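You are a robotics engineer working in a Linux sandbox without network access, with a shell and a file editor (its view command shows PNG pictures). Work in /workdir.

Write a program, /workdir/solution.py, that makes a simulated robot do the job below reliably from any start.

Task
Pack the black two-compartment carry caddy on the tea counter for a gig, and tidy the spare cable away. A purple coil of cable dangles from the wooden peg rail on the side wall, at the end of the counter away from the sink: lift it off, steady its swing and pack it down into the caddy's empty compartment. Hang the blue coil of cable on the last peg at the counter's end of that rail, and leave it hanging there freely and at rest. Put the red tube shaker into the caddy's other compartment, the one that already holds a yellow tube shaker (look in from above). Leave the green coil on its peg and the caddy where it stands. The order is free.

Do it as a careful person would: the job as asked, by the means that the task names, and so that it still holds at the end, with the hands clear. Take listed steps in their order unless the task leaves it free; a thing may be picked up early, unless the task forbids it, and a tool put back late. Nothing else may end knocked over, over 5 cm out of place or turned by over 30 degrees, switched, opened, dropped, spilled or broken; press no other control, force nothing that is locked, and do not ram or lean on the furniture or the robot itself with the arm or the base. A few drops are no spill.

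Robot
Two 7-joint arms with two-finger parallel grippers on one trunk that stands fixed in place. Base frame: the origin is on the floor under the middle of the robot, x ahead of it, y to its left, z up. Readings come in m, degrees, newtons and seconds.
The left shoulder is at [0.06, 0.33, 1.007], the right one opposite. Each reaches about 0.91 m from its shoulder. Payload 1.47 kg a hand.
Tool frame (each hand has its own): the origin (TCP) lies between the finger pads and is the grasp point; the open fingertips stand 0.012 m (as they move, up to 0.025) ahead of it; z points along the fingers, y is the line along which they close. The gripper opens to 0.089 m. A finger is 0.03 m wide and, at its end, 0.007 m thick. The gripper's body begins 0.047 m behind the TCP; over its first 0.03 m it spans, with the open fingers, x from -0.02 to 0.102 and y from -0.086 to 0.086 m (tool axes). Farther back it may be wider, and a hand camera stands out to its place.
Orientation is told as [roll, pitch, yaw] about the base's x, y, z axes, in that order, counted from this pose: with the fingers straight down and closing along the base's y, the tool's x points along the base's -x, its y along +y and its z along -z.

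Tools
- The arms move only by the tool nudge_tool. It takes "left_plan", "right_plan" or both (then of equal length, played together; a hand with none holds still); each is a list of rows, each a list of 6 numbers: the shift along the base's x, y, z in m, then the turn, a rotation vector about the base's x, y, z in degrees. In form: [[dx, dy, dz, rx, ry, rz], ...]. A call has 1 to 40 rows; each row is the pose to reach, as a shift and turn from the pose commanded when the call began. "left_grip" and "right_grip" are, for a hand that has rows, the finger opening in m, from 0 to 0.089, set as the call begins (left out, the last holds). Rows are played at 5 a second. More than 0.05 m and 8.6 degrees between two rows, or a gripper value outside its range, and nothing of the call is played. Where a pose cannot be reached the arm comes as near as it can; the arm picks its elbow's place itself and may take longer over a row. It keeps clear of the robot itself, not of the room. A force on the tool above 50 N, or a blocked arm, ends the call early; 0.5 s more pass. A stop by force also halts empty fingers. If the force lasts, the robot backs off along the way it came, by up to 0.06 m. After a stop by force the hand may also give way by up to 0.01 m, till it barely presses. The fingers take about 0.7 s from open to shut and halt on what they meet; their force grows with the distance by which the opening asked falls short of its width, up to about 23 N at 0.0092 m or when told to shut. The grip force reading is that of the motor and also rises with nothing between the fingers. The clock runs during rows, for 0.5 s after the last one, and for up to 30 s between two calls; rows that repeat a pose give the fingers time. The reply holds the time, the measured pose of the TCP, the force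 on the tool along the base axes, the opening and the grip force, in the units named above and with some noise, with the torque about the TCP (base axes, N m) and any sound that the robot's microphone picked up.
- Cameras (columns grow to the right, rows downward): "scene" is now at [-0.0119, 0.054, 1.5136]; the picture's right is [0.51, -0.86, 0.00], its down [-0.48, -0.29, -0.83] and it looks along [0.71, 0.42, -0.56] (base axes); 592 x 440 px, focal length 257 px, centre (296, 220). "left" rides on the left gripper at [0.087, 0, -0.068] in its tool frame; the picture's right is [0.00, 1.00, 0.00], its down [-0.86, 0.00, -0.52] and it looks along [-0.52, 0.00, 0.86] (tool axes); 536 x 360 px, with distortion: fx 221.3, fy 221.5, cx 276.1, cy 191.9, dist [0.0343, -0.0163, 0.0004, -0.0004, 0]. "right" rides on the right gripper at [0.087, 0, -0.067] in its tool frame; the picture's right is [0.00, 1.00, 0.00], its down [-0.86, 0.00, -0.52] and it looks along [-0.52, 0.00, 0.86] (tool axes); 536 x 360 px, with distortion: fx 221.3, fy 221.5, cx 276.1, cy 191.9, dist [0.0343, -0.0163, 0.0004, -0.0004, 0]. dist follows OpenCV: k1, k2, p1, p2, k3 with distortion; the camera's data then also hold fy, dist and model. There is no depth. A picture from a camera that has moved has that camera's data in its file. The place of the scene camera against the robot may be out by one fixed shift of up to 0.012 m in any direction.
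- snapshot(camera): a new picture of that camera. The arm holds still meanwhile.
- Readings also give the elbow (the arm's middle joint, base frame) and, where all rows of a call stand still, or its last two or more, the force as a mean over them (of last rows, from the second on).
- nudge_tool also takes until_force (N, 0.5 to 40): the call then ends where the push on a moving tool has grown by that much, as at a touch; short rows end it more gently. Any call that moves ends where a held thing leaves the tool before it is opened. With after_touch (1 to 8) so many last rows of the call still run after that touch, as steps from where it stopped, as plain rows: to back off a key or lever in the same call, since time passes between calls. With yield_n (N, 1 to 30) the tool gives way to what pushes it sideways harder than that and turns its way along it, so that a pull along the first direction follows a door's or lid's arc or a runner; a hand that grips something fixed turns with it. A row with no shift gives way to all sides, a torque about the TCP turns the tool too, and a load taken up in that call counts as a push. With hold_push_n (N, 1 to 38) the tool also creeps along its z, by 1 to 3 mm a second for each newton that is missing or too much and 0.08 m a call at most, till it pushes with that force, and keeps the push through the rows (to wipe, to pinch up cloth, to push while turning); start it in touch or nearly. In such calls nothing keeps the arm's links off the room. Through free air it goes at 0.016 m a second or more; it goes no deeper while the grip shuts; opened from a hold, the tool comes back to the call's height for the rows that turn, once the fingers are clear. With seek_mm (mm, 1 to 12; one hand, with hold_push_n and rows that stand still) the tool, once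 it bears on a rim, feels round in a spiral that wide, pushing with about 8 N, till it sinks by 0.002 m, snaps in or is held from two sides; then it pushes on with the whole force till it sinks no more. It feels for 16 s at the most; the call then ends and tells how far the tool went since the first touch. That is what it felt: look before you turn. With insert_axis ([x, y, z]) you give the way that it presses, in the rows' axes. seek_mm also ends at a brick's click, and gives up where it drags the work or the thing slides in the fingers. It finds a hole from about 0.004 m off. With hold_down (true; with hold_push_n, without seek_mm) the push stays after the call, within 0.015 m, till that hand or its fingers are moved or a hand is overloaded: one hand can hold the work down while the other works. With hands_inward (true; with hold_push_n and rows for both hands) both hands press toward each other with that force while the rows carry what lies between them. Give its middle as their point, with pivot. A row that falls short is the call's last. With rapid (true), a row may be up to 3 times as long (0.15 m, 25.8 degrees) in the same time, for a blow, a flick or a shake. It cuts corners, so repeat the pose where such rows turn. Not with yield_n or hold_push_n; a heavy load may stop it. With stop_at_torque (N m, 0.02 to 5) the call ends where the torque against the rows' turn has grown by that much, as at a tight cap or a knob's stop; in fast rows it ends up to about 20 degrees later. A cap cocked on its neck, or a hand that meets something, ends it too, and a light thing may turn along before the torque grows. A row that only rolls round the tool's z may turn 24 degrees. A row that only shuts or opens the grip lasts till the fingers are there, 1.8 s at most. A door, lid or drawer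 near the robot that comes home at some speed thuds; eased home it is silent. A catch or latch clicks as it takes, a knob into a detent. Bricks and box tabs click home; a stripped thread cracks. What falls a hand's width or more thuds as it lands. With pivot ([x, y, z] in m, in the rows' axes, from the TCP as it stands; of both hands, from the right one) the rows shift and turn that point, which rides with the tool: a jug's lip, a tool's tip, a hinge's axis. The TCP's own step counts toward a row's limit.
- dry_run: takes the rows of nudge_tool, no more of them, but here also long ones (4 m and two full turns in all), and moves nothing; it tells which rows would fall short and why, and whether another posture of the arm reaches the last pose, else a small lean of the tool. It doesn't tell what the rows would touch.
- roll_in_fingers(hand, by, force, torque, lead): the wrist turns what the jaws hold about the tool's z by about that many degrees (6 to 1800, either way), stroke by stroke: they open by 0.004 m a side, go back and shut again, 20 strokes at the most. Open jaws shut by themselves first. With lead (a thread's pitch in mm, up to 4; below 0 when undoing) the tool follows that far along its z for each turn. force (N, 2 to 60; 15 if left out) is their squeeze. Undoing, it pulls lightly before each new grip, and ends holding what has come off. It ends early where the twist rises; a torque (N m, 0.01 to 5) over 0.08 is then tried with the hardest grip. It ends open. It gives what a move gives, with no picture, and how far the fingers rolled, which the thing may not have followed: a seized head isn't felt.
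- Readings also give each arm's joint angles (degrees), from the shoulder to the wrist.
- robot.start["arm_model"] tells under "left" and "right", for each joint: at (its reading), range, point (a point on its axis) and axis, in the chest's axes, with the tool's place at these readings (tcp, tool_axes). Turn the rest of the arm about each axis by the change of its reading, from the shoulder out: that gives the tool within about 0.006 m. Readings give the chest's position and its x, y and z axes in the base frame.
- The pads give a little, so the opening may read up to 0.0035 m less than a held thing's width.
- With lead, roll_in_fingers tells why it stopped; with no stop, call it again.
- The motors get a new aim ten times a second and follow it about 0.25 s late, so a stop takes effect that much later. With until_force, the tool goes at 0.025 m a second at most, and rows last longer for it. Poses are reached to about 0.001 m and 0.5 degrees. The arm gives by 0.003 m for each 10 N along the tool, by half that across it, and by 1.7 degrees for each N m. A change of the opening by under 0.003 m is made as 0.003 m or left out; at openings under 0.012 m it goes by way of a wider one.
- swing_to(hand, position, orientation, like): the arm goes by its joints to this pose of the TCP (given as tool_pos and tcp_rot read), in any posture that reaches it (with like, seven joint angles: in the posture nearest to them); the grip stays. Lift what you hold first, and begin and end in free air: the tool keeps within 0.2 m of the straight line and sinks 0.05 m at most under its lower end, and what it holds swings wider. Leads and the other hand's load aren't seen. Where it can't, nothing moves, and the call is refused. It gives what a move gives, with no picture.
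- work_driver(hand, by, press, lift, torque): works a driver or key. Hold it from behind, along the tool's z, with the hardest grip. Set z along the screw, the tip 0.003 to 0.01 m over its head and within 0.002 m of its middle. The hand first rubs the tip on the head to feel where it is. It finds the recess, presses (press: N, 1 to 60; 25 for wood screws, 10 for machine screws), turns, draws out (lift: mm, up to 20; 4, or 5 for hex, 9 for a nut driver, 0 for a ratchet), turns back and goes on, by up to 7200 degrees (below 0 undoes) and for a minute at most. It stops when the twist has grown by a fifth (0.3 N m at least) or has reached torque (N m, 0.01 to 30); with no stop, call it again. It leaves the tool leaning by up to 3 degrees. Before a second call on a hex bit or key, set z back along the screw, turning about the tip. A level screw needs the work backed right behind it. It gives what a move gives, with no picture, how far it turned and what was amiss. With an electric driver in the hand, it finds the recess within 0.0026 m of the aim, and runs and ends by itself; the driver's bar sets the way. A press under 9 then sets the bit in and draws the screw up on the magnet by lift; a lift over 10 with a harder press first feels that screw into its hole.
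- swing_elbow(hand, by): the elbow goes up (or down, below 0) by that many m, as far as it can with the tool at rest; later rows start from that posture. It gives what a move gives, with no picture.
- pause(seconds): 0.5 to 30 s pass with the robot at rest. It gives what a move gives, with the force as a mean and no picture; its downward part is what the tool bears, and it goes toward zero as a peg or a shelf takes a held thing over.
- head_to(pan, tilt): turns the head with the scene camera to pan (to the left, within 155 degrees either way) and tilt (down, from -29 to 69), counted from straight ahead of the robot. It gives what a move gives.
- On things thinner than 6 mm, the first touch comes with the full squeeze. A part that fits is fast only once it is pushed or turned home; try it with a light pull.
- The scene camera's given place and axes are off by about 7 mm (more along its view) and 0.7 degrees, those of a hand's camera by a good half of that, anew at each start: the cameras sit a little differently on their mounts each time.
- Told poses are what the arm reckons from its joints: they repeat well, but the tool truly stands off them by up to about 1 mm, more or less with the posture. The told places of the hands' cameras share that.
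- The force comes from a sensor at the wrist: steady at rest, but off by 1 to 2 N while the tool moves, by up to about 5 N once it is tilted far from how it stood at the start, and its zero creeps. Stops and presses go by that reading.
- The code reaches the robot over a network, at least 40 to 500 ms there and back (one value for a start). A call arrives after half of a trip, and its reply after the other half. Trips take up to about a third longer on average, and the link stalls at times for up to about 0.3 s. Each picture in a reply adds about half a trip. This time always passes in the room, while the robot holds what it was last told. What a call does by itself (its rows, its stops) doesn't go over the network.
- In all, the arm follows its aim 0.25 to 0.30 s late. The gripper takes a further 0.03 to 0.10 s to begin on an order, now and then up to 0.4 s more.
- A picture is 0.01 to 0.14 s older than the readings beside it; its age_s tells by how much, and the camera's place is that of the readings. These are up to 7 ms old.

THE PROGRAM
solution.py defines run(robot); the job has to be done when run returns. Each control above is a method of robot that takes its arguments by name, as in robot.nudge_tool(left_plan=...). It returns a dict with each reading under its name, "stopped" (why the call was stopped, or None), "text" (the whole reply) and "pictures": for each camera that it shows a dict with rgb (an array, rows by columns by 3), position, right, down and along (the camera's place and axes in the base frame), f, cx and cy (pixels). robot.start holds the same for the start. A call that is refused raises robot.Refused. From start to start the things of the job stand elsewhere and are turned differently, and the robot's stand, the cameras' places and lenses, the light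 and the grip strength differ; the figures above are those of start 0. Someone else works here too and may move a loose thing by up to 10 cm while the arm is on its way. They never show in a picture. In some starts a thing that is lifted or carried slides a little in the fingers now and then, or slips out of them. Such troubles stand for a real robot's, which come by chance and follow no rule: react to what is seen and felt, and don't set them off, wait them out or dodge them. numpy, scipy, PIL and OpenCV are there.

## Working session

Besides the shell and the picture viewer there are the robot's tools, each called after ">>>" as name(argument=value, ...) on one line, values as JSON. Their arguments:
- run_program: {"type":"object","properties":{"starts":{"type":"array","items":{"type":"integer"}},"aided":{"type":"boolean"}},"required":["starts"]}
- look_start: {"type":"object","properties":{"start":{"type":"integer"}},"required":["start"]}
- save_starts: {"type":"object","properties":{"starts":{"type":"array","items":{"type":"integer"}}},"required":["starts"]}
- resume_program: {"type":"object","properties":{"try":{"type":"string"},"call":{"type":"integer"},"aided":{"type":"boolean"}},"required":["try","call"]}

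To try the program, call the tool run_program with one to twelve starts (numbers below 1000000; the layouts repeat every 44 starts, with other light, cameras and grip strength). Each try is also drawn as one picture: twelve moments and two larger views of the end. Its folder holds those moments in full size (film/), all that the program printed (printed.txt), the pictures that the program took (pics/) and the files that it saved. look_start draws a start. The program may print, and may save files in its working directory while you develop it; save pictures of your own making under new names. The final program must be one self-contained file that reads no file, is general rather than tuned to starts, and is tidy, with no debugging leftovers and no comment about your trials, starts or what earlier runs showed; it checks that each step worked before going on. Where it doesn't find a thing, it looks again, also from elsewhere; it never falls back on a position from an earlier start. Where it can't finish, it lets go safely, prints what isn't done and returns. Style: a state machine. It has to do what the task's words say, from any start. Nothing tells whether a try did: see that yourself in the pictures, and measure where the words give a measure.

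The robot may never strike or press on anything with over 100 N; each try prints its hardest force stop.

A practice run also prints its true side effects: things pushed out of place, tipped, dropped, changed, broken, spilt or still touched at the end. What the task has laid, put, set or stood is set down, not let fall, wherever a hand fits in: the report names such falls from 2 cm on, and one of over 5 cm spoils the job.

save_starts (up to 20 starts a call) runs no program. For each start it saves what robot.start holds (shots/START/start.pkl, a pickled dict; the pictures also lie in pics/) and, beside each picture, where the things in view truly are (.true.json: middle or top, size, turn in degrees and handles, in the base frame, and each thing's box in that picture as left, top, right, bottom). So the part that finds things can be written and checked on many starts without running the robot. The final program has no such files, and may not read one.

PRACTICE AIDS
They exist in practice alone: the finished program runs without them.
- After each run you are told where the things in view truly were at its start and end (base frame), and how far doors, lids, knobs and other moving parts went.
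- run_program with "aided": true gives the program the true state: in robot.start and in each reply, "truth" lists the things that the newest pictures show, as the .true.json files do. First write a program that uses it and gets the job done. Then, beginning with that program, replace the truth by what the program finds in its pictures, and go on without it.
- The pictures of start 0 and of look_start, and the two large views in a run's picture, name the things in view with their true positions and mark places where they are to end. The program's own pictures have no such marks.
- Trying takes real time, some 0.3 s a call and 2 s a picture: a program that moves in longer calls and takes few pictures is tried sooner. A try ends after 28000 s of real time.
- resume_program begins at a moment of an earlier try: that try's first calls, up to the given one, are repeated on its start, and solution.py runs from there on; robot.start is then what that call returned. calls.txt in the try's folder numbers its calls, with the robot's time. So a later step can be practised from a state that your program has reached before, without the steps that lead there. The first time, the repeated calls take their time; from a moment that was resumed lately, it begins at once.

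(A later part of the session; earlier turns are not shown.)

```bash
cd /workdir/dev; cat p4_see.py
```

```text
# ------------------------------------------------------------------ seeing

GRAZING = 0.2               # a surface seen at a smaller cosine mirrors its surroundings


def within(value, limits):
    return (value > limits[0]) & (value < limits[1])


def ramp(value, none, full):
    return np.clip((value - none) / (full - none), 0, 1)


def smoothed(rgb):
    return cv2.GaussianBlur(np.asarray(rgb, np.float32), (0, 0), 0.6) + 3


def white_balance(rgb):
    """The gains for red, green and blue that make the greyish parts of a picture grey."""
    sample = smoothed(rgb)[::3, ::3].reshape(-1, 3)
    sample = np.log(sample[(sample.min(axis=1) > 25) & (sample.max(axis=1) < 245)])
    tints, cast = sample - sample.mean(axis=1, keepdims=True), np.zeros(3, np.float32)
    for radius in (0.28, 0.18, 0.12):
        grey = tints[np.linalg.norm(tints - cast, axis=1) < radius]
        if len(grey) > 300:
            cast = np.median(grey, axis=0)
    return np.exp(-cast)


def evidence(rgb, gains):
    """For each surface, how much each pixel speaks for it (up to 1) or against it (down to -1)."""
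    hue, saturation, value = cv2.split(cv2.cvtColor(smoothed(rgb) * gains, cv2.COLOR_RGB2HSV))

    def tint(middle, width, least):
        return (ramp(np.abs(wrap(hue - middle)), width + 4, width - 2) * ramp(saturation, least - 0.05, least + 0.05)
                * ramp(saturation * value, 3, 8))

    def strands(mask):
        return cv2.morphologyEx(mask, cv2.MORPH_CLOSE, cv2.getStructuringElement(cv2.MORPH_ELLIPSE, (5, 5)))

    yellow = tint(47, 7, 0.55)
    wood, teal, red = tint(31, 12, 0.21) * (1 - yellow), tint(187, 15, 0.17), tint(2, 11, 0.48)
    purple, blue = strands(tint(272, 20, 0.22)), strands(tint(223, 17, 0.22))
    plain = np.clip(1 - wood - teal - red - yellow - purple - blue, 0, 1)
    light = value / np.clip(np.percentile(value, 90), 110, 190)
    bright, behind = plain * ramp(light, 0.45, 0.65), wood + teal + red
    maps = {"wood": wood - 0.35 * bright - teal, "teal": teal - 0.35 * bright - wood, "plain": plain - behind,
            "bright": bright - behind, "dark": plain * (2 * ramp(light, 0.42, 0.26) - 1)}
    for name, mask in (("machine", red), ("purple", purple), ("blue", blue)):
        maps[name] = 2 * mask - 1 + 0.75 * (plain - bright)
    maps["held"] = 2 * tint(2, 14, 0.35) - 1
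    maps["yellow"] = 1.25 * tint(46, 11, 0.42) - 0.25 - 0.75 * bright
    return maps


class View:
    """One picture: where it was taken from, and what its pixels show where the robot doesn't hide them."""

    def __init__(self, camera, picture, gains, robot_balls):
        self.camera, self.trust = camera, 0.3 if camera == "scene" else 1.0
        self.position = np.array(picture["position"], float)
        self.axes = np.array([picture["right"], picture["down"], picture["along"]], float)
        self.lens = np.array([[picture["f"], 0, picture["cx"]], [0, picture.get("fy", picture["f"]), picture["cy"]], [0, 0, 1]])
        rgb = np.asarray(picture["rgb"], np.uint8)
        self.size = rgb.shape[1::-1]
        source = cv2.initUndistortRectifyMap(self.lens, np.array(picture.get("dist", [0.0] * 5), float), None,
                                             self.lens, self.size, cv2.CV_32FC1)
        inside = cv2.remap(np.ones(rgb.shape[:2], np.float32), *source, cv2.INTER_LINEAR)
        if camera != "scene":
            inside[-len(inside) // 14:] = 0         # the gripper's own body
        self.free = inside * (1 - self.covered(robot_balls))
        self.maps = evidence(cv2.remap(rgb, *source, cv2.INTER_LINEAR, borderMode=cv2.BORDER_REPLICATE), gains)
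        self.sight, self.cache = None, {}

    def rays(self, u, v):
        return unit(np.stack([u, v, np.ones_like(u)], axis=-1) @ np.linalg.inv(self.lens).T @ self.axes)

    def coarse_rays(self, every):
        return self.rays(*np.meshgrid(*[(np.arange(n // every) + 0.5) * n / (n // every) - 0.5 for n in self.size]))

    def distances(self, rays, boxes):
        """How far each ray goes before it meets one of the boxes."""
        nearest = np.full(rays.shape[:2], 9, np.float32)
        for place, half, _ in boxes:
            eye, enter, leave = apply(np.linalg.inv(place), self.position), 0, 9
            for k in range(3):
                along = np.float32(rays @ place[:3, k]) + np.float32(1e-7)
                a, b = np.float32(-half[k] - eye[k]) / along, np.float32(half[k] - eye[k]) / along
                enter, leave = np.maximum(enter, np.minimum(a, b)), np.minimum(leave, np.maximum(a, b))
            nearest = np.where(enter < leave, np.minimum(nearest, enter), nearest)
        return cv2.resize(nearest, self.size, interpolation=cv2.INTER_NEAREST)

    def set_scene(self, room, machine, caddy):
        """Works out what the room, the coffee machine and the caddy (boxes) put behind things and in front of them.

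        The caddy, the kettle and a shaker's cap show by what they hide; red before the coffee machine tells nothing.
        """
        rays, maps = self.coarse_rays(2), self.maps
        on_wood, on_tiles = room_surfaces(self.position, rays.reshape(-1, 3).T, stand_in(room)[None])
        known = cv2.resize(cv2.erode(np.float32(on_wood | on_tiles).reshape(rays.shape[:2]), np.ones((3, 3))), self.size)
        maps["caddy"] = known * maps["plain"] + (1 - known) * np.minimum(maps["plain"], 0.4 * maps["dark"])
        maps["kettle"] = known * maps["bright"]
        to_caddy, to_machine = self.distances(rays, caddy), self.distances(rays, machine)
        maps["cap"] = np.minimum(np.minimum(maps["plain"], maps["dark"] + 0.5), 0.5 * known * cv2.erode(np.float32(to_caddy > 5), np.ones((9, 9))))
        swollen = [(place, half + 0.012, rounding) for place, half, rounding in machine]
        telling = np.float32(self.distances(rays, swollen) >= to_caddy)
        maps["red"], maps["held"] = np.minimum(maps["machine"], telling), np.minimum(maps["held"], telling + 0.1)
        self.sight, self.cache = np.minimum(to_caddy, to_machine), {}

    def covered(self, balls):
        """The pixels that lie on some of the balls."""
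        rays = self.coarse_rays(4)
        towards = balls[:, :3] - self.position
        distance = np.linalg.norm(towards, axis=1)
        apart = distance > balls[:, 3] + 0.015
        cosines = np.sqrt(1 - (balls[apart, 3] / distance[apart]) ** 2)
        hit = (rays.astype(np.float32) @ unit(towards[apart]).T.astype(np.float32) > cosines).any(axis=2)
        return cv2.resize(hit.astype(np.float32), self.size)

    def blurred(self, surface, pixels):
        """The evidence for a surface (None: whether anything can be seen), blurred by about so many pixels."""
        level = int(np.clip(np.round(2 * np.log2(max(pixels, 0.5))), -1, 9))
        if (surface, level) not in self.cache:
            image = self.free * (1 if surface is None else self.maps[surface])
            self.cache[surface, level] = cv2.GaussianBlur(image.astype(np.float32), (0, 0), 2 ** (level / 2),
                                                          borderType=cv2.BORDER_CONSTANT)
        return self.cache[surface, level]

    def weigh(self, shape, poses, blur=0.0, seen=False):
        """For each pose, the evidence summed over the solid angle of the shape; or the solid angle that is in sight."""
        relative = poses[:, :3, 3] - self.position
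        matrix = (self.axes @ poses[:, :3, :3]).astype(np.float32)
        offset = (relative @ self.axes.T).astype(np.float32)[:, :, None]
        eye = -np.einsum("ni,nij->nj", relative, poses[:, :3, :3]).astype(np.float32)
        distance = max(np.median(np.linalg.norm(relative, axis=1)), 0.1)
        pixels = self.lens[0, 0] * max(blur, 0.45 * shape.spacing) / distance
        total = np.zeros(len(poses))
        for surface, points, areas in shape.parts:
            u, v, far = self.project(matrix @ points + offset)
            facing = (eye @ areas - np.sum(points * areas, axis=0)) / far
            counts = facing > GRAZING * np.linalg.norm(areas, axis=0)
            if shape.loose:
                counts &= far < cv2.remap(self.sight, u, v, cv2.INTER_NEAREST) + 0.015
            image = self.blurred(None if seen else surface, pixels)
            total += np.sum(counts * facing / (far * far) * cv2.remap(image, u, v, cv2.INTER_LINEAR), axis=1)
        return total

    def project(self, points):
        """Columns, rows and distances of sets of points in the camera's axes; what is behind it falls outside."""
        (fx, _, cx), (_, fy, cy), _ = self.lens.astype(np.float32)
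        x, y, z = points.transpose(1, 0, 2)
        depth = np.maximum(z, 0.02)
        return np.where(z > 0.02, fx * x / depth + cx, np.float32(-9)), fy * y / depth + cy, np.sqrt(x * x + y * y + depth * depth)

    def pixels(self, points):
        """The same for sets of points in the base frame."""
        return self.project(np.float32(self.axes @ (points - self.position).transpose(0, 2, 1)))

    def whole(self, shape, place):
        """What weigh would give for the shape's solid angle if nothing of it were hidden."""
        eye, angle = apply(np.linalg.inv(place), self.position)[:, None], 1e-9
        for _, points, areas in shape.parts:
            angle += np.sum(np.maximum(np.sum((eye - points) * areas, axis=0), 0) / np.linalg.norm(eye - points, axis=0) ** 3)
        return angle


def climb(score, start, spread, rounds=14, width=48):
    """The parameters near start that score best, by an evolution strategy; and their score."""
    random = np.random.default_rng(1)
    mean, scatter = np.array(start, float), np.diag(np.square(spread))
    weights = np.log(width / 4 + 0.5) - np.log(np.arange(1, width // 4 + 1))
    weights /= weights.sum()
    for _ in range(rounds):
        steps = random.multivariate_normal(np.zeros(len(mean)), scatter, width, method="eigh") * (np.array(spread) > 0)
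        best = steps[np.argsort(-score(mean + steps))[:len(weights)]]
        mean, scatter = mean + weights @ best, 0.35 * scatter + 0.65 * best.T @ (weights[:, None] * best)
    return mean, score(mean[None])[0]


def peaks(trials, values, count, apart):
    """Which are the best trials that differ from each other by more than apart in some parameter."""
    chosen = []
    for i in np.argsort(-values)[:400]:
        if len(chosen) < count and all((np.abs(trials[i] - trials[k]) > apart).any() for k in chosen):
            chosen.append(i)
    return chosen


def grid(*ranges):
    return np.stack(np.meshgrid(*[np.arange(*r) for r in ranges], indexing="ij"), axis=-1).reshape(-1, len(ranges))


def room_surfaces(origin, rays, stands):
    """Which rays end on wood and which on tiles if the robot stands in the room at x, y, turned by some degrees."""
    (px, py, oz), (rx, ry, dz), stands = (np.asarray(a, np.float32) for a in (origin, rays, stands))
    c, s = np.cos(np.radians(stands[:, 2:])), np.sin(np.radians(stands[:, 2:]))
    ox, oy = stands[:, :1] + c * px - s * py, stands[:, 1:2] + s * px + c * py
    dx, dy = c * rx - s * ry, s * rx + c * ry
    t = (RAIL_FACE - oy) / np.maximum(dy, 1e-4)
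    rail = within(ox + t * dx, RAIL_X) & within(oz + t * dz, RAIL_Z)
    top, under = ((level - oz) / np.minimum(dz, -1e-4) for level in (COUNTER_TOP, COUNTER_TOP - COUNTER_THICK))
    t = np.maximum(top, (COUNTER_FRONT - ox) / np.maximum(dx, 1e-4) * (ox + top * dx < COUNTER_FRONT))
    x, y = ox + t * dx, oy + t * dy
    counter = (t < under) & within(x, (COUNTER_FRONT - 0.001, BACK_WALL)) & within(y, COUNTER_Y)
    sink = within(x, SINK_X) & within(y, SINK_Y)
    t = (BACK_WALL - ox) / np.maximum(dx, 1e-4)
    return rail | (counter & ~sink), within(oy + t * dy, COUNTER_Y) & within(oz + t * dz, (COUNTER_TOP, TILES_TOP))


def room_agreement(samples, stands):
    total = 0
    for origin, rays, wood, teal in samples:
        on_wood, on_tiles = room_surfaces(origin, rays, stands)
        total = total + on_wood @ wood + on_tiles @ teal
    return total


def stand_in(room):
    inverse = np.linalg.inv(room)
    return np.array([inverse[0, 3], inverse[1, 3], np.degrees(np.arctan2(inverse[1, 0], inverse[0, 0]))])


def room_samples(views, count, borders):
    """Rays of pixels with their evidence for wood and tiles: from all over the pictures, or from near colour borders."""
    random, samples = np.random.default_rng(2), []
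    for view in views:
        wood, teal = view.blurred("wood", 0.7), view.blurred("teal", 0.7)
        chance = view.free.astype(float) + 1e-9
        if borders:
            edges = np.abs(wood - view.blurred("wood", 8)) + np.abs(teal - view.blurred("teal", 8))
            chance *= 0.03 + (cv2.GaussianBlur(edges, (0, 0), 3) > 0.15)
        v, u = np.unravel_index(random.choice(chance.size, count, p=chance.ravel() / chance.sum()), chance.shape)
        weight = (view.trust if borders else 1) * chance.mean() / np.maximum(chance[v, u], 0.03) / count
        samples.append((view.position, view.rays(u, v).T, np.float32(weight * wood[v, u]), np.float32(weight * teal[v, u])))
    return samples


def find_room(views, near=None):
    """The room's pose, and which share of the wood and tiles in the pictures it accounts for."""
    samples = room_samples(views, 900, False)
    if near is None:
        stands = grid((-1.0, 0.01, 0.125), (-1.45, -0.19, 0.125), (-180, 180, 15))
        values = np.concatenate([room_agreement(samples, part) for part in np.array_split(stands, 8)])
        stand = max((climb(lambda p: room_agreement(samples, p), start, [0.06, 0.06, 6], 10)
                     for start in stands[peaks(stands, values, 5, [0.2, 0.2, 20])]), key=lambda found: found[1])[0]
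    else:
        stand = stand_in(near)
    fine = room_samples(views, 5000, True)
    stand = climb(lambda p: room_agreement(fine, p), stand, [0.015, 0.015, 1.2])[0]
    coloured = sum(np.maximum(wood, 0).sum() + np.maximum(teal, 0).sum() for _, _, wood, teal in samples)
    share = room_agreement(samples, stand[None])[0] / max(coloured, 0.05)
    return np.linalg.inv(pose([stand[0], stand[1], 0], turn(Z, stand[2]))), share


def outline(half_x, half_y, corner, height, count, shift=0.0):
    """Evenly spaced points round a level rectangle with rounded corners, the first one repeated at the end."""
    angles = np.radians(np.concatenate([np.linspace(k, k + 90, 9) for k in (0, 90, 180, 270)] + [[360]]))
    signs = np.repeat([[1, 1], [-1, 1], [-1, -1], [1, -1], [1, 1]], [9, 9, 9, 9, 1], axis=0)
    dense = signs * [half_x - corner, half_y - corner] + corner * np.column_stack([np.cos(angles), np.sin(angles)])
    run = np.concatenate([[0], np.cumsum(np.linalg.norm(np.diff(dense, axis=0), axis=1) + 1e-9)])
    x, y = (np.interp(np.linspace(0, run[-1], count + 1), run, dense[:, k]) for k in (0, 1))
    return np.column_stack([x + shift, y, np.full(count + 1, height)])


class Shape:
    """The surface of a thing as small patches. Each part is a surface's name and its outlines from the bottom up."""

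    def __init__(self, spacing, *parts, loose=False):
        self.spacing, self.loose, self.parts = spacing, loose, []
        for surface, levels in parts:
            count = max(12, int(max(4 * (level[0] + level[1]) - 1.7 * level[2] for level in levels) / spacing))
            lines = [outline(*level[:4], count, *level[4:]) for level in levels]
            mesh = np.concatenate([np.linspace(a, b, int(np.ceil(np.linalg.norm(b - a, axis=1).mean() / spacing)), False)
                                   for a, b in zip(lines, lines[1:])] + [lines[-1][None]])
            points = (mesh[1:, 1:] + mesh[1:, :-1] + mesh[:-1, 1:] + mesh[:-1, :-1]) / 4
            areas = np.cross(mesh[1:, 1:] - mesh[:-1, :-1], mesh[1:, :-1] - mesh[:-1, 1:]) / 2
            self.parts.append((surface, np.float32(points.reshape(-1, 3).T), np.float32(areas.reshape(-1, 3).T)))


def round_levels(*profile):
    return [(radius, radius, radius, height) for radius, height in profile]


def coil_shape(colour):
    angles = np.radians(np.arange(0, 361, 45))
    profile = zip(COIL_RADIUS + COIL_HALF_WIDTH * np.cos(angles), COIL_HALF_THICK * np.sin(angles))
    return Shape(0.012, (colour, round_levels(*profile)), loose=True)


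def shaker_shape(colour, caps):
    r, neck = SHAKER_RADIUS, SHAKER_HALF - SHAKER_CAP
    ends = [("cap", round_levels((0, -SHAKER_HALF), (r, -SHAKER_HALF), (r, -neck))),
            ("cap", round_levels((r, neck), (r, SHAKER_HALF), (0, SHAKER_HALF)))]
    return Shape(0.008, (colour, round_levels((r, -neck), (r, neck))), *ends * caps, loose=True)


def caddy_shape(spacing):
    tub = [(*CADDY_FOOT, 0.02, 0), (*CADDY_RIM, CADDY_CORNER, CADDY_HEIGHT), (0, CADDY_RIM[1] - CADDY_RIM[0], 0, CADDY_HEIGHT)]
    return Shape(spacing, ("caddy", tub))


def machine_shape():
    body, head = MACHINE_BLOCKS
    return Shape(0.02, ("machine", [(*(high - low)[:2] / 2, 0.015, height, (low + high)[0] / 2)
                                    for low, high in (body, head) for height in (low[2], high[2])]
                        + [(0.1, 0, 0, head[1][2])]))


def kettle_shape():
    return Shape(0.015, ("kettle", round_levels(*KETTLE_PROFILE)))


def support(views, shape, poses, blur=0.0):
    return sum(view.trust * view.weigh(shape, poses, blur) for view in views)


class Sighting:
    """A shape at a pose: its score in some views, how well it fits them (-1 to 1), and which share of it shows."""

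    def __init__(self, views, shape, place):
        self.pose, self.score = place, support(views, shape, place[None])[0]
        seen = [view.weigh(shape, place[None], seen=True)[0] for view in views]
        self.fit = self.score / max(sum(view.trust * part for view, part in zip(views, seen)), 1e-6)
        self.shown = max(part / view.whole(shape, place) for part, view in zip(seen, views))


def refine(views, shape, guess, spread, about=None):
    """The best sighting near a guess; spread tells how far it may be off along and about its own axes, or those given."""
    spread, about = np.array(spread, float), guess if about is None else about
    rest = np.linalg.inv(about) @ guess
    reach = spread[:3].max()
    tether = 0.002 * max(view.trust * view.weigh(shape, guess[None], seen=True)[0] for view in views) + 1e-6
    change = np.zeros(6)
    for blur, scale in ((0.6 * reach, 1), (0, 0.3)) if reach > 0.008 else ((0, 1),):
        change = climb(lambda p: support(views, shape, varied(about, p) @ rest, blur) - tether * np.sum((p / (spread + 1e-6)) ** 4, axis=1),
                       change, scale * spread, 4 + 2 * np.count_nonzero(spread))[0]
    return Sighting(views, shape, varied(about, change[None])[0] @ rest)


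def search(views, shape, guesses, spread, count=2):
    """The best sighting of a shape near any of many guesses."""
    reach = max(spread[:3])
    values = np.concatenate([support(views, shape, part, 0.6 * reach) for part in np.array_split(guesses, len(guesses) // 400 + 1)])
    marks = np.column_stack([guesses[:, :3, 3], 0.1 * np.abs(guesses[:, :3, 0]), 0.1 * np.abs(guesses[:, :3, 2])])
    return max((refine(views, shape, guesses[i], spread) for i in peaks(marks, values, count, 3 * reach)),
               key=lambda sighting: sighting.score)


def strain(changes, spread):
    return np.sum((changes / (spread + 1e-9)) ** 2, axis=1)


def strand_fit(view, colour):
    """A function that tells how well the middle lines of coils, each given by its pinch's pose, run in the strands."""
    closing = np.ones((3, 3) if view.camera == "scene" else (7, 7))
    strands = cv2.morphologyEx(np.uint8(view.maps[colour] > 0.2), cv2.MORPH_CLOSE, closing) | (view.free < 0.5)
    inside, outside = (np.minimum(cv2.distanceTransform(mask, cv2.DIST_L2, 5), 400) for mask in (strands, 1 - strands))
    depth = np.float32((inside - outside) / view.lens[0, 0])
    ring = turn(Z, np.arange(0, 360, 4)) @ (COIL_MIDDLE * X) - COIL_MIDDLE * X

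    def fit(pinches):
        u, v, far = view.pixels(carried(pinches, ring))
        seen = cv2.remap(view.free, u, v, cv2.INTER_LINEAR)
        deep = np.clip(far * cv2.remap(depth, u, v, cv2.INTER_LINEAR), -0.03, 0.006)
        return np.sum((deep - 0.0015) * seen, axis=1) / 55

    return fit


def trace_coil(view, colour, guess):
    """The pose of a held coil whose middle line runs best along its strands; None if it doesn't run along them."""
    fit, pinch = strand_fit(view, colour), guess @ pose(COIL_MIDDLE * X)
    spread = np.array([0.002, 0.002, 0.006, 8, 6, 0])
    change, value = climb(lambda p: fit(varied(pinch, p)) - 5e-5 * strain(p, spread), np.zeros(6), spread, 20)
    return varied(pinch, change[None])[0] @ pose(-COIL_MIDDLE * X) if value > -0.0005 else None


def trace_pivot(view, head_view, colour, guess):
    """The pose of a held coil that may have swung far round in the pinch, which the hand's camera alone can't tell.

    The last two parameters shift the coil in the head's picture, to allow for that camera's error.
    """
    fit, head_fit, pinch = strand_fit(view, colour), strand_fit(head_view, colour), guess @ pose(COIL_MIDDLE * X)
    spread = np.array([0.002, 0.002, 0.006, 8, 6, 0, 0.006, 0.006])

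    def score(changes):
        pinches = varied(pinch, changes[:, :6])
        return fit(pinches) + head_fit(moved(pinches, changes[:, 6:] @ head_view.axes[:2])) - 1.3e-5 * strain(changes, spread)

    change = max((climb(score, [0, 0, 0, *turns, 0, 0, 0], spread, 20)
                  for turns in ((0, 0), (30, 10), (-30, -10), (30, -15), (-30, 15))), key=lambda found: found[1])[0]
    return varied(pinch, change[None, :6])[0] @ pose(-COIL_MIDDLE * X)


def trace_shaker(view, guess, tool):
    """The pose of a held shaker whose red mantle covers the red in the picture best; None if little of it shows.

    Between the pads it can only slide along them and turn about the line on which they close.
    """
    rim = turn(Z, np.arange(0, 360, 15)) @ (SHAKER_RADIUS * X)
    rims = np.concatenate([rim + (SHAKER_HALF - SHAKER_CAP) * Z, rim - (SHAKER_HALF - SHAKER_CAP) * Z])
    pads = pose(tool[:3, 3], frame(guess[:3, 2], np.cross(tool[:3, 1], guess[:3, 2])))
    held, spread = np.linalg.inv(pads) @ guess, np.array([0.005, 0, 0.016, 0, 4, 0])
    hidden = view.sight < np.linalg.norm(guess[:3, 3] - view.position) + SHAKER_HALF
    red = np.float32(view.free * np.maximum(view.maps["held"], hidden - 1.0))
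    red = cv2.resize(red, None, fx=0.5, fy=0.5, interpolation=cv2.INTER_AREA)

    def mantles(changes):
        poses = varied(pads, changes) @ held
        u, v, _ = view.pixels(carried(poses, rims))
        for place, points in zip(poses, np.int32(8 * np.stack([u, v], axis=2) - 4)):
            mask, height = np.zeros(red.shape, np.uint8), (view.position - place[:3, 3]) @ place[:3, 2]
            cv2.fillConvexPoly(mask, cv2.convexHull(points), 1, shift=4)
            if abs(height) > SHAKER_HALF - SHAKER_CAP:
                cv2.fillConvexPoly(mask, points[:len(rim)] if height > 0 else points[len(rim):], 0, shift=4)
            yield mask

    area = next(mantles(np.zeros((1, 6)))).sum()
    if area < 0.012 * red.size:
        return None

    def score(changes):
        covered = np.array([np.vdot(mask, red) for mask in mantles(changes)])
        return covered / area - 0.004 * strain(changes, spread)

    slides = np.outer(np.arange(-0.04, 0.041, 0.005), [0, 0, 1, 0, 0, 0])
    change, value = climb(score, slides[np.argmax(score(slides))], spread * [1, 1, 0.5, 1, 1, 1], 12)
    return varied(pads, change[None])[0] @ held if value > 0.03 else None
```

```bash
cd /workdir/dev; cat p5_body.py p6_scene.py
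```

```text
# ------------------------------------------------------------------ moving

HANDS = ("left", "right")


class Stuck(Exception):
    """A step didn't work; the text tells what was seen or felt."""


class Body:
    """The robot's latest readings, and its simple moves."""

    def __init__(self, robot):
        self.robot, self.readings = robot, robot.start
        self.chest = pose(robot.start["chest position"], np.array(robot.start["chest axes"]).T)
        self.arms = {hand: Arm(hand, robot.start["arm_model"][hand], self.chest) for hand in HANDS}
        self.gains = {camera: white_balance(picture["rgb"]) for camera, picture in robot.start["pictures"].items()}
        self.cameras = {}
        for hand in HANDS:
            picture = robot.start["pictures"][hand]
            camera = pose(picture["position"], np.array([picture["right"], picture["down"], picture["along"]]).T)
            self.cameras[hand] = np.linalg.inv(self.tool(hand)) @ camera

    def call(self, control, **arguments):
        try:
            self.readings = getattr(self.robot, control)(**arguments)
        except self.robot.Refused as refusal:
            raise Stuck(f"{control} was refused: {refusal}")
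        stopped = self.readings["stopped"]
        for hand in HANDS:
            if "blocked" in (stopped or "") and hand in stopped:
                self.arms[hand].bumps.append(self.joints(hand))
        return stopped

    def tool(self, hand):
        rotation = Rotation.from_euler("xyz", self.readings[hand + "_tcp_rot"], degrees=True).as_matrix()
        return pose(self.readings[hand + "_tool_pos"], rotation @ TOOL_DOWN)

    def joints(self, hand):
        return np.array(self.readings[hand + "_joint angles"], float)

    def opening(self, hand):
        return float(np.clip(self.readings[hand + "_opening"], 0, MAX_OPENING))

    def force(self, hand):
        return np.array(self.readings[hand + "_ft_force"], float)

    def balls(self, hand, arm_margin, hand_margin):
        arm, shape = self.arms[hand], hand_balls(self.opening(hand))
        centres = np.concatenate([arm_centres(arm, arm.links(self.joints(hand)))[0], apply(self.tool(hand), shape[:, :3])])
        return np.column_stack([centres, np.concatenate([ARM_BALLS[:, 4] + arm_margin, shape[:, 3] + hand_margin])])

    def view(self, camera, picture=None):
        picture = picture or self.robot.snapshot(camera=camera)["pictures"][camera]
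        return View(camera, picture, self.gains[camera], np.concatenate([self.balls(hand, 0.012, 0.004) for hand in HANDS]))

    def face(self, point):
        """Turns the head to a point."""
        x, y, z = point - np.array(self.robot.start["pictures"]["scene"]["position"]) * Z
        self.call("head_to", pan=float(np.clip(np.degrees(np.arctan2(y, x)), -150, 150)),
                  tilt=float(np.clip(np.degrees(np.arctan2(-z, np.hypot(x, y))), -25, 65)))

    def move(self, hand, target, step=0.025, **options):
        """A straight move that starts and ends softly; gives why it was stopped, if it was."""
        shift, spin = difference(self.tool(hand), target)
        length = max(np.linalg.norm(shift) / step, np.linalg.norm(spin) / min(200 * step, 5.5))
        if length > 36:
            halfway = between(self.tool(hand), target, np.linalg.norm(shift) / 1.5 + 1e-6, np.linalg.norm(spin) / 1.5 + 1e-6)[0]
            return self.move(hand, halfway, step, **options) or self.move(hand, target, step, **options)
        count = int(np.ceil(length)) + 2
        speeds = np.minimum(np.minimum(np.arange(count), np.arange(count)[::-1]) + 1, 3)
        rows = np.outer(np.cumsum(speeds) / speeds.sum(), np.concatenate([shift, spin]))
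        return self.call("nudge_tool", **{hand + "_plan": rows.tolist()}, **options)

    def grip(self, hand, opening):
        self.call("nudge_tool", **{hand + "_plan": [[0.0] * 6] * 4, hand + "_grip": float(opening)})

    def travel(self, hand, choices, obstacles, load=()):
        """Takes the hand to the start of one of the ways; gives that way up to where the fingers work, and the rest."""
        shape = np.concatenate([hand_balls(self.opening(hand)), np.reshape(load, (-1, 4))])
        planner, escapes = Planner(self.arms[hand], obstacles, shape), 0
        if not np.isfinite(planner.price(choices, 500)):
            raise Stuck(f"the {hand} arm can't work there")
        for _ in range(8):
            steps, which = planner.route(self.joints(hand), choices) or (None, None)
            if steps is None:
                out, escapes = planner.escape(self.joints(hand)), escapes + 1
                if out is None or escapes > 2 or self.move(hand, out, until_force=10):
                    raise Stuck(f"the {hand} arm has no free way there")
                continue
            while steps:
                step = steps.pop(0)
                if isinstance(step, float):
                    stopped = self.call("swing_elbow", hand=hand, by=step + 0.003 * float(np.sign(step)))
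                else:
                    stopped = self.move(hand, step)
                if stopped:
                    raise Stuck(stopped)
                if not planner.holds(self.joints(hand), steps, choices.ways[which]):
                    break
            else:
                return np.split(choices.ways[which], [choices.work + 1])
        raise Stuck(f"the {hand} arm doesn't take the postures that were planned")


# ---------------------------------------------------- what is known of the room

LEVEL = (0.012, 0.012, 0, 0, 0, 0)


def alike(a, b):
    """Whether two poses of a round thing are nearly the same."""
    return np.linalg.norm(a[:3, 3] - b[:3, 3]) < 0.03 and abs(a[:3, 2] @ b[:3, 2]) > 0.95


class Scene:
    """Where the room and the things in it were last seen; None stands for not found."""

    def __init__(self, room):
        self.room = room
        self.caddy = self.machine = self.kettle = self.yellow = None
        self.caddy_by_head = None   # where the head's camera, with its own error, sees the caddy
        self.things = {"purple": None, "blue": None, "red": None}
        self.shapes = {name: coil_shape(name) for name in COILS}
        self.shapes.update(red=shaker_shape("red", True), yellow=shaker_shape("yellow", False), machine=machine_shape(),
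                           kettle=kettle_shape(), caddy=caddy_shape(0.012), rough_caddy=caddy_shape(0.03))

    def prepare(self, views):
        machine = [] if self.machine is None else [box(self.machine, *corners) for corners in MACHINE_BLOCKS]
        caddy = [] if self.caddy is None else caddy_boxes(self.caddy) + [box(self.caddy, [*-CADDY_FOOT, -0.001], [*CADDY_FOOT, 0])]
        for view in views:
            view.set_scene(self.room, machine, caddy)
        return views

    def on_counter(self, step, x=(0.13, 0.66), y=(-0.8, 0.05), turns=(0,), own=np.eye(4)):
        """Poses all over a part of the counter's top."""
        return np.array([self.room @ pose([*spot, COUNTER_TOP], turn(Z, degrees)) @ own
                         for spot in grid((*x, step), (*y, step)) for degrees in turns])

    def find_fixtures(self, views):
        """Finds the coffee machine, the kettle, the caddy and the yellow shaker in it."""
        self.prepare(views)
        for name in ("machine", "kettle"):
            found = search(views, self.shapes[name], self.on_counter(0.025, x=(0.4, 0.66)), LEVEL)
            if found.fit > 0.1 and found.shown > 0.2:
                setattr(self, name, found.pose)
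        self.find_caddy(views)

    def find_caddy(self, views):
        guesses = self.on_counter(0.04, x=(0.16, 0.6), y=(-0.85, -0.05), turns=range(0, 180, 15))
        found = search(views, self.shapes["rough_caddy"], guesses, (0.02, 0.02, 0, 0, 0, 6), 3)
        for spread in ((0.008, 0.008, 0, 0, 0, 4), (0.005, 0.005, 0, 0, 0, 1.5)):
            found = refine(views, self.shapes["caddy"], found.pose, spread)
        self.caddy = self.yellow = self.caddy_by_head = None
        if found.fit < 0.4 or found.shown < 0.5:
            return
        self.caddy = found.pose
        self.prepare(views)
        guesses = np.array([self.caddy @ pose([x, y, CADDY_FLOOR + SHAKER_HALF])
                            for x, y in grid((-0.09, 0.091, 0.015), (-0.135, 0.136, 0.015)) if abs(x) > 0.025])
        found = search(views, self.shapes["yellow"], guesses, (0.008, 0.008, 0, 0, 0, 0))
        across = apply(np.linalg.inv(self.caddy), found.pose[:3, 3])[0]
        if found.fit > 0.1 and 0.02 < abs(across) < CADDY_RIM[0]:
            self.yellow = found.pose
            self.caddy = self.caddy @ pose(rotation=turn(Z, 0 if across > 0 else 180))

    def follow_caddy(self, view):
        """Moves the caddy along if the head's view shows it elsewhere than the last one did."""
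        before = self.caddy_by_head
        if self.yellow is None:
            return
        found = refine(self.prepare([view]), self.shapes["rough_caddy"], self.caddy if before is None else before, (0.05, 0.05, 0, 0, 0, 8))
        if found.fit < 0.45 or found.shown < 0.7:
            return
        if before is not None:
            shift, spin = difference(before, found.pose)
            print("   caddy", np.round(1000 * shift), np.round(spin[2]), round(found.fit, 2), round(found.shown, 2))
            if np.linalg.norm(shift) < 0.013 and np.linalg.norm(spin) < 4.5:
                return
            self.caddy, self.yellow = (found.pose @ np.linalg.inv(before) @ place for place in (self.caddy, self.yellow))
        self.caddy_by_head = found.pose

    def rests(self, name):
        """The ways in which a thing can rest: for each, guesses at its pose and how far they may be off."""
        if name == "red":
            lying = pose(SHAKER_RADIUS * Z, frame(X, Z))
            return [(self.on_counter(0.02, own=pose(SHAKER_HALF * Z)), LEVEL),
                    (self.on_counter(0.03, turns=range(0, 360, 30), own=lying), (0, 0.015, 0.015, 12, 0, 0))]
        hung = np.array([self.room @ pose([0, y, HUNG_HEIGHT], frame(Y, Z)) for y in (0.04, 0.015, -0.01, -0.035)])
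        rests = [(self.on_counter(0.02, own=pose(COIL_HALF_THICK * Z, frame(-Z, X))), LEVEL), (hung, (0.005, 0.008, 0.01, 1, 1, 0))]
        if self.caddy is not None:
            packed = [self.caddy @ pose(rotation=turn(Z, degrees)) @ leaning(foot, top, along) for degrees in (0, 180)
                      for foot, top in ((0.085, 0.02), (0.06, 0.02), (0.025, 0.16), (0.06, 0.148), (0.088, 0.13))
                      for along in (-0.06, -0.03, 0, 0.03, 0.06)]
            rests.append((np.array(packed), (0.004, 0.012, 0.012, 4, 4, 0)))
        return rests

    def locate(self, name, views):
        """The best sighting of a loose thing, or None."""
        shape = self.shapes[name]
        found = [search(views, shape, guesses, spread) for guesses, spread in self.rests(name)]
        best = max(found, key=lambda sighting: sighting.score * (1 if sighting is found[0] else 0.8))
        balls, walls = thing_balls(name, best.pose), Obstacles([] if self.caddy is None else caddy_boxes(self.caddy))
        return best if best.fit > 0.1 and best.shown > 0.25 and walls.gap(balls[None, :, :3], balls[:, 3])[0] > -0.018 else None

    def update(self, views, names, focus=None):
        """Takes over where the views show these things; forgets those that are plainly gone from their place.

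        A thing that the views aren't aimed at stays where it was, unless they show that it has left that place.
        """
        self.prepare(views)
        for name in names:
            old = self.things[name]
            was = None if old is None else Sighting(views, self.shapes[name], old)
            missed = was is None or (was.shown > 0.25 and was.fit < -0.15)
            if missed or name == focus:
                found = self.locate(name, views)
                if found and (missed or (found.shown > 0.5 and (alike(old, found.pose) or was.fit < 0.5 * found.fit))):
                    self.things[name] = found.pose
                elif missed and was and was.shown > 0.5:
                    self.things[name] = None

    def hangs(self, name):
        """Whether a coil hangs on the last peg."""
        if name not in COILS or self.things[name] is None:
            return False
        place = np.linalg.inv(self.room) @ self.things[name]
        x, y, z = place[:3, 3]
        return abs(x) < 0.045 and PEG_TIP[1] < y < SIDE_WALL and abs(z - HUNG_HEIGHT) < 0.035 and abs(place[2, 2]) < 0.3

    def is_done(self, name):
        if name == "blue":
            return self.hangs(name)
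        if self.things[name] is None or self.yellow is None:
            return False
        x, y, z = (np.linalg.inv(self.caddy) @ self.things[name])[:3, 3]
        across = x if name == "red" else -x
        return 0.01 < across < CADDY_RIM[0] and abs(y) < CADDY_RIM[1] and z < (0.085 if name == "red" else 0.115)

    def obstacles(self, others, without=None, counter=True):
        """All that is to be kept clear of; where something hasn't been found, all of its part of the counter."""
        boxes, balls = furniture(self.room, counter) + others.boxes, [others.balls]
        if self.caddy is None:
            boxes.append(box(self.room, [0.06, -0.85, 0.9], [BACK_WALL, SIDE_WALL, 1.15]))
        else:
            boxes += caddy_boxes(self.caddy)
        if self.machine is None or self.kettle is None:
            boxes.append(box(self.room, [0.44, -0.85, 0.9], [BACK_WALL, SIDE_WALL, 1.16]))
        for place, make in ((self.machine, machine_boxes), (self.kettle, kettle_boxes), (self.yellow, shaker_boxes)):
            boxes += [] if place is None else make(place)
        for name, place in self.things.items():
            if name != without and place is not None:
                if name in COILS:
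                    balls.append(thing_balls(name, place))
                else:
                    boxes += shaker_boxes(place)
        if without != "purple" and self.things["purple"] is None:
            boxes.append(box(self.room, [-0.105, 0.02, 1.19], [0.105, SIDE_WALL, 1.41]))
        return Obstacles(boxes, np.concatenate(balls), others.leeway)

    def free_places(self, name, obstacles, origin, shoulder):
        """Where on the bare counter a thing from origin can be set down in easy reach, and what each place costs."""
        own = pose(COIL_HALF_THICK * Z, frame(-Z, X)) if name in COILS else pose(SHAKER_HALF * Z)
        edge = COIL_RADIUS + 0.005 if name in COILS else 0.07
        places = self.on_counter(0.025, x=(COUNTER_FRONT + edge, 0.45), y=(SINK_Y[1] + edge, COUNTER_Y[1] - edge), own=own)
        balls, middles = thing_balls(name, np.eye(4)), places[:, :3, 3]
        costs = (tightness(obstacles.gap(carried(places, balls), balls[:, 3]), 0.008, 0.08) + 2 * np.linalg.norm(middles - origin, axis=1)
                 + 12 * np.maximum(np.abs(np.linalg.norm(middles - shoulder, axis=1) - 0.48) - 0.12, 0))
        best = [i for i in peaks(middles, -costs, 8, 0.04) if np.isfinite(costs[i])]
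        return places[best], costs[best] - costs.min(where=np.isfinite(costs), initial=9)

    def shaker_places(self):
        """Where the red shaker can stand in the yellow one's compartment, and what each place costs.

        The places a little above the floor are for where the hand doesn't fit in any deeper.
        """
        spots = np.array([[x, y, z] for x in (0.055, 0.065, 0.073, 0.08) for y in np.linspace(-0.126, 0.126, 13) for z in (0, 0.014, 0.028, 0.04)])
        places = np.array([self.caddy @ pose(spot + (CADDY_FLOOR + SHAKER_HALF) * Z) for spot in spots])
        apart = np.linalg.norm(places[:, :2, 3] - self.yellow[:2, 3], axis=1)
        costs = (15 * np.abs(spots[:, 0] - 0.062) + 0.15 * (np.abs(spots[:, 1]) > 0.11) + 90 * spots[:, 2]
                 + tightness(apart - 0.05, 0.02, 0.1))
        return places[np.isfinite(costs)], costs[np.isfinite(costs)]
```

```bash
cd /workdir/dev; sed -n 1,290p p7_job.py
```

```text
# ------------------------------------------------------- the state machine

GOALS = {"purple": "the purple coil isn't packed in the caddy's empty compartment",
         "blue": "the blue coil doesn't hang on the last peg",
         "red": "the red shaker isn't in the yellow shaker's compartment"}
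WIDTHS = {"purple": (0.012, 0.042), "blue": (0.012, 0.042), "red": (0.036, 0.056)}
MOST_TRIES, MOST_TROUBLES = 16, 30
LEEWAYS = (0, 0, 0.003, 0.006)      # by how much the margins are cut as the search for a way grows more thorough

# Outlooks in the room's frame: the point to look at, the direction to look from, and the distance.
OVER_THE_END = ([0.32, -0.14, 0.95], [-0.45, -0.1, 1], 0.4)
BEFORE_THE_RAIL = ([0, 0.04, HUNG_HEIGHT], [-0.1, -1, 0.2], 0.33)
FURTHER_OUTLOOKS = [([0.35, -0.6, 0.95], [-0.4, -0.4, 1], 0.42), ([0.35, -0.2, 0.95], [-0.8, 0.3, 1], 0.36)]


class Job:
    """Each state is a method that does one step, checks it, and gives the next state."""

    def __init__(self, robot):
        self.body = Body(robot)
        self.scene = None
        self.views = [self.body.view(camera, picture) for camera, picture in robot.start["pictures"].items()]
        self.hand = None            # the hand at work
        self.name = None            # the thing at work
        self.grasp = None           # the tool's pose in that thing's frame
        self.sequel = ()            # postures in which the arm can bring the thing to its place
        self.failures = {name: [] for name in GOALS}     # tool poses in which taking or placing a thing went wrong
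        self.pinches = 0            # how often the fingers had a poor hold on it
        self.looks = None           # its pose in the tool's frame as the hand's camera, with its own error, sees it
        self.effort = 0             # how hard ways are searched for
        self.holding = False
        self.laden = 0.0            # the upward force on the tool while it bore the thing above its place
        self.aside = None           # the hand for which the thing is set down within easy reach; None: it goes to its goal
        self.way_in = self.way_out = None
        self.tries = dict.fromkeys(GOALS, 0)
        self.setbacks = 0           # troubles since the thing at work was taken
        self.troubles = 0
        self.inspected = False

    def run(self):
        state = self.orient
        while state:
            try:
                state = state()
            except Stuck as trouble:
                print(f"{state.__name__} ({self.name}): {trouble}")
                self.troubles += 1
                state = self.recover if self.troubles < MOST_TROUBLES else self.give_up

    # ---- helpers

    def work_zone(self):
        return Obstacles([box(self.scene.room, [-0.15, -0.7, 0.85], [0.55, SIDE_WALL, 1.55])])

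    def in_the_way(self, hand):
        balls = self.body.balls(hand, 0, 0)
        return self.work_zone().gap(balls[None, :, :3], balls[:, 3])[0] < 0

    def obstacles(self, hand, without=None, counter=True, parked=False):
        """What this hand has to keep clear of; with parked, as it will be once the other arm is out of the way."""
        other = HANDS[hand == "left"]
        balls = () if parked and self.in_the_way(other) else self.body.balls(other, 0.02, 0.02)
        return self.scene.obstacles(Obstacles(trunk(self.body.chest), balls, LEEWAYS[self.effort]), without, counter)

    def planner(self, hand, without=None, counter=True):
        return Planner(self.body.arms[hand], self.obstacles(hand, without, counter, True), hand_balls(COIL_OPENING), self.effort > 0)

    def go(self, job, without=None, load=()):
        """Takes the hand at work to the start of one of the job's ways, with no more effort than that needs."""
        try:
            for self.effort in range(len(LEEWAYS)):
                choices = job(self.hand, self.grasp)
                if self.planner(self.hand, without).price(choices, 500) < 3 + 3 * self.effort:
                    break
            self.way_in, self.way_out = self.body.travel(self.hand, choices, self.obstacles(self.hand, without), load)
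        finally:
            self.effort = 0

    def employ(self, hand):
        """Makes this hand the one at work, and parks the other if it is in the way."""
        other, self.hand = HANDS[hand == "left"], hand
        if self.in_the_way(other):
            obstacles = self.obstacles(other)
            try:
                self.body.travel(other, parkings(Planner(self.body.arms[other], obstacles, ()), self.work_zone()), obstacles)
            except Stuck as trouble:
                print(f"parking the {other} arm: {trouble}")

    def look_from(self, target, towards, distance):
        """Views of a place in the room from a hand's camera, if one can get there, and from the head."""
        room, offers = self.scene.room, []
        across = np.cross(towards, X if abs(towards[2]) > 0.7 else Z)
        for hand in HANDS:
            planner = self.planner(hand)
            choices = vantages(planner, self.body.cameras[hand], apply(room, target), room[:3, :3] @ towards,
                               room[:3, :3] @ across, distance)
            offers.append((planner.price(choices) + np.linalg.norm(planner.arm.shoulder - apply(room, [0.2, -0.2, 1.1]))
                           + 0.5 * (self.hand not in (None, hand)), hand, choices))
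        price, hand, choices = min(offers, key=lambda offer: offer[0])
        views = []
        if np.isfinite(price):
            self.employ(hand)
            self.body.travel(hand, choices, self.obstacles(hand))
            if self.body.opening(hand) < MAX_OPENING - 0.01:
                self.body.grip(hand, MAX_OPENING)
            views.append(self.body.view(hand))
        self.body.face(apply(room, [0.2, -0.25, 1.1]))
        return views + [self.body.view("scene")]

    def over_the_caddy(self):
        middle = [0.25, -0.45, 0.97]
        if self.scene.caddy is not None:
            middle = apply(np.linalg.inv(self.scene.room) @ self.scene.caddy, 0.06 * Z)
        return middle, [-0.15, 0, 1], 0.42

    def grasps(self, final):
        """The grasps that may be tried on the thing at work, the better ones first, and what each costs.

        A shaker fits into the caddy only in a steep grasp at its top; the others serve to bring it nearer.
        """
        if self.name in COILS:
            lead = 0.0105 if abs(self.scene.things[self.name][2, 2]) > 0.9 else 0.02
            grasps = [(coil_grasp(tilt, flip, lead), 0.003 * abs(tilt)) for tilt in range(-45, 46, 15) for flip in (1, -1)]
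        else:
            tilts, holds = (0, 10, 20, 30, 45), [(0.03, 0, 0), (0.018, 0, 0.25), (0.005, 0, 0.7)]
            if not final:
                tilts += (55, 65, 75, 88)
                holds += [(0.06, 0, 0.1), (0.02, 0.01, 0.7), (0.008, 0.01, 1.0)]
            grasps = [(shaker_grasp(tilt, flip, depth, short), 0.004 * tilt + cost)
                      for tilt in tilts for flip in (1, -1)[:1 + bool(tilt)] for depth, short, cost in holds
                      if depth * np.cos(np.radians(tilt)) + SHAKER_RADIUS * np.sin(np.radians(tilt)) - short < 0.04]
        return sorted(((grasp, cost + self.blindness(grasp)) for grasp, cost in grasps), key=lambda offer: offer[1])

    def blindness(self, grasp):
        """What it costs if the hand's camera sees the held coil edge on, or the held shaker end on."""
        x, y, z = (grasp @ self.body.cameras["left"])[:3, 3]
        return 0.5 * ramp(-z, 0.06, 0.01) if self.name in COILS else 0.3 * ramp(np.hypot(x, y), 0.06, 0.03)

    def takings(self, hand, grasp):
        thing = self.scene.things[self.name]
        if self.scene.hangs(self.name):
            choices = unhooking(self.planner(hand, self.name), self.scene.room, thing, grasp)
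        else:
            choices = lifting(self.planner(hand, self.name, False), self.name, thing, grasp)
        choices.sequel = self.sequel
        return choices.shun(self.failures[self.name])

    def landings(self, hand, grasp, aside):
        scene, planner = self.scene, self.planner(hand, self.name, not aside)
        if aside:
            origin = (self.body.tool(hand) if self.holding else scene.things[self.name])[:3, 3]
            places, costs = scene.free_places(self.name, planner.obstacles, origin, self.body.arms[aside].shoulder)
            options = [setting(planner, self.name, places, costs, grasp)]
            if self.holding and self.name in COILS and not any(scene.hangs(name) for name in COILS):
                options.append(hanging(planner, scene.room, grasp))
            choices = Choices([(option.ways, option.costs) for option in options], 2)
        elif self.name == "blue":
            choices = hanging(planner, scene.room, grasp)
        elif self.name == "purple":
            choices = packing(planner, scene.caddy, grasp)
        else:
            choices = stowing(planner, *scene.shaker_places(), grasp)
        return choices.shun(self.failures[self.name])

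    def best_offer(self, *jobs, final=True):
        """The cost, the hand and the grasp with which all the jobs (hand and grasp to choices) are best done."""
        best = np.inf, None, None
        for hand in sorted(HANDS, key=lambda hand: hand != self.hand):
            planner = self.planner(hand, self.name)
            for grasp, cost in self.grasps(final):
                cost += 0.5 * (hand != self.hand)
                for job in jobs:
                    cost += planner.price(job(hand, grasp)) if cost + 0.15 < best[0] else np.inf
                if cost < best[0]:
                    best = cost, hand, grasp
        return best

    def best_course(self):
        """A hand and a grasp; and, if the thing had better be brought nearer first, the hand that is to take it from there."""
        to_goal = partial(self.landings, aside=None)
        cost, hand, grasp = self.best_offer(self.takings, to_goal)
        print("   plan", self.name, hand, round(cost, 2), self.effort)
        if cost > 2:
            least, placer, _ = self.best_offer(to_goal)
            if least + 1 < cost:
                detour, *first = self.best_offer(self.takings, partial(self.landings, aside=placer), final=False)
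                print("   detour", round(least, 2), round(detour, 2), first[0], placer)
                if least + min(detour, 1 + 0.3 * detour) + 0.3 * self.tries[self.name] + 0.7 < cost:
                    return *first, placer
        return hand, grasp, None

    def has_hold(self):
        return within(self.body.opening(self.hand), WIDTHS[self.name])

    def move(self, target, step=0.02, force=8):
        """A short move near things that must not meet any before its last few millimetres."""
        stopped = self.body.move(self.hand, target, step, until_force=force)
        if stopped and np.linalg.norm(difference(self.body.tool(self.hand), target)[0]) > 0.005:
            raise Stuck(stopped)

    def back_out(self):
        """Opens the fingers and leaves the thing by the way they came, to try another way."""
        self.failures[self.name].append(self.way_in[-1])
        self.body.grip(self.hand, COIL_OPENING if self.name in COILS else SHAKER_OPENING)
        for target in self.way_in[-2::-1]:
            self.body.move(self.hand, target, 0.015)

    def draw_back(self, way):
        """Takes the open hand out; a coil whose weight comes along on a finger is stood down again before it goes on."""
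        body, hand, snags = self.body, self.hand, 0
        while way:
            height = body.tool(hand)[2, 3]
            self.move(way.pop(0), 0.012)
            print("   out", round(body.force(hand)[2] - self.laden, 1), body.opening(hand))
            if self.name in COILS and body.force(hand)[2] < self.laden + 0.45 * COIL_WEIGHT and snags < 4:
                here, snags = body.tool(hand), snags + 1
                body.move(hand, shifted(here, (min(height - here[2, 3], 0) - 0.008) * Z), 0.005, until_force=5)
                way = [moved(body.tool(hand)[None], back=back)[0] for back in (0.035, 0.07)]

    def hand_view(self):
        return self.scene.prepare([self.body.view(self.hand)])[0]

    def in_hand(self, view, expected):
        """The pose in the tool's frame, near the expected one, in which the hand's view shows the held thing; or None."""
        tool = self.body.tool(self.hand)
        if self.name in COILS:
            found = trace_coil(view, self.name, tool @ expected)
        else:
            found = trace_shaker(view, tool @ expected, tool)
        return None if found is None else np.linalg.inv(tool) @ found

    def has_slid(self):
        """Looks whether the thing has moved in the fingers, and corrects the grasp if so."""
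        view, tool = self.hand_view(), self.body.tool(self.hand)
        if self.name in COILS:
            meant = tool @ np.linalg.inv(self.grasp)
            found = trace_pivot(view, self.body.view("scene"), self.name, meant)
            print("   pivot", np.round(difference(meant, found)[1] @ meant[:3, :3]))
            if np.linalg.norm(difference(meant, found)[1]) > 20:
                self.grasp = np.linalg.inv(found) @ tool
                self.looks = self.in_hand(view, np.linalg.inv(self.grasp))
                return True
        before = np.linalg.inv(self.grasp) if self.looks is None else self.looks
        after = self.in_hand(view, before)
        if after is None:
            print("   in hand: not seen")
            return False
        shift, spin = difference(before, after)
        print("   in hand", np.round(1000 * shift), np.round(spin))
        if np.linalg.norm(shift) < (0.014 if self.name in COILS else 0.009) and np.linalg.norm(spin) < 9:
            return False
        self.grasp, self.looks = self.grasp @ before @ np.linalg.inv(after), after
        return True

    # ---- states

    def orient(self):
        """Finds the room from where the robot stands, turning the head if the first pictures don't do."""
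        room, share = find_room(self.views)
        for pan in (0, 45, -45, 90, -90):
            if share > 0.5:
                break
            self.body.call("head_to", pan=pan, tilt=30)
            self.views.append(self.body.view("scene"))
            room, share = find_room(self.views)
        if share < 0.4:
            print("the counter and the peg rail weren't found")
            return self.finish
        self.scene = Scene(room)
        return self.survey

    def survey(self):
        """Looks over the counter and into the caddy from above, and from further places while something is missing."""
        scene = self.scene
        views = self.look_from(*OVER_THE_END)
        scene.room = find_room(self.views + views, scene.room)[0]
        scene.find_caddy(scene.prepare(self.views + views))
        outlook = self.over_the_caddy()
        scene.caddy = scene.yellow = None
        views += self.look_from(*outlook)
        for towards in ([-0.3, 0.6, 1], [-0.3, -0.6, 1], [-0.7, 0, 1], None):
            scene.room = find_room(self.views + views, scene.room)[0]
            scene.find_fixtures(views)
            if scene.yellow is not None or towards is None:
                break
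            views += self.look_from(self.over_the_caddy()[0], towards, 0.4)
        scene.update(views, GOALS)
        for view in views:
```

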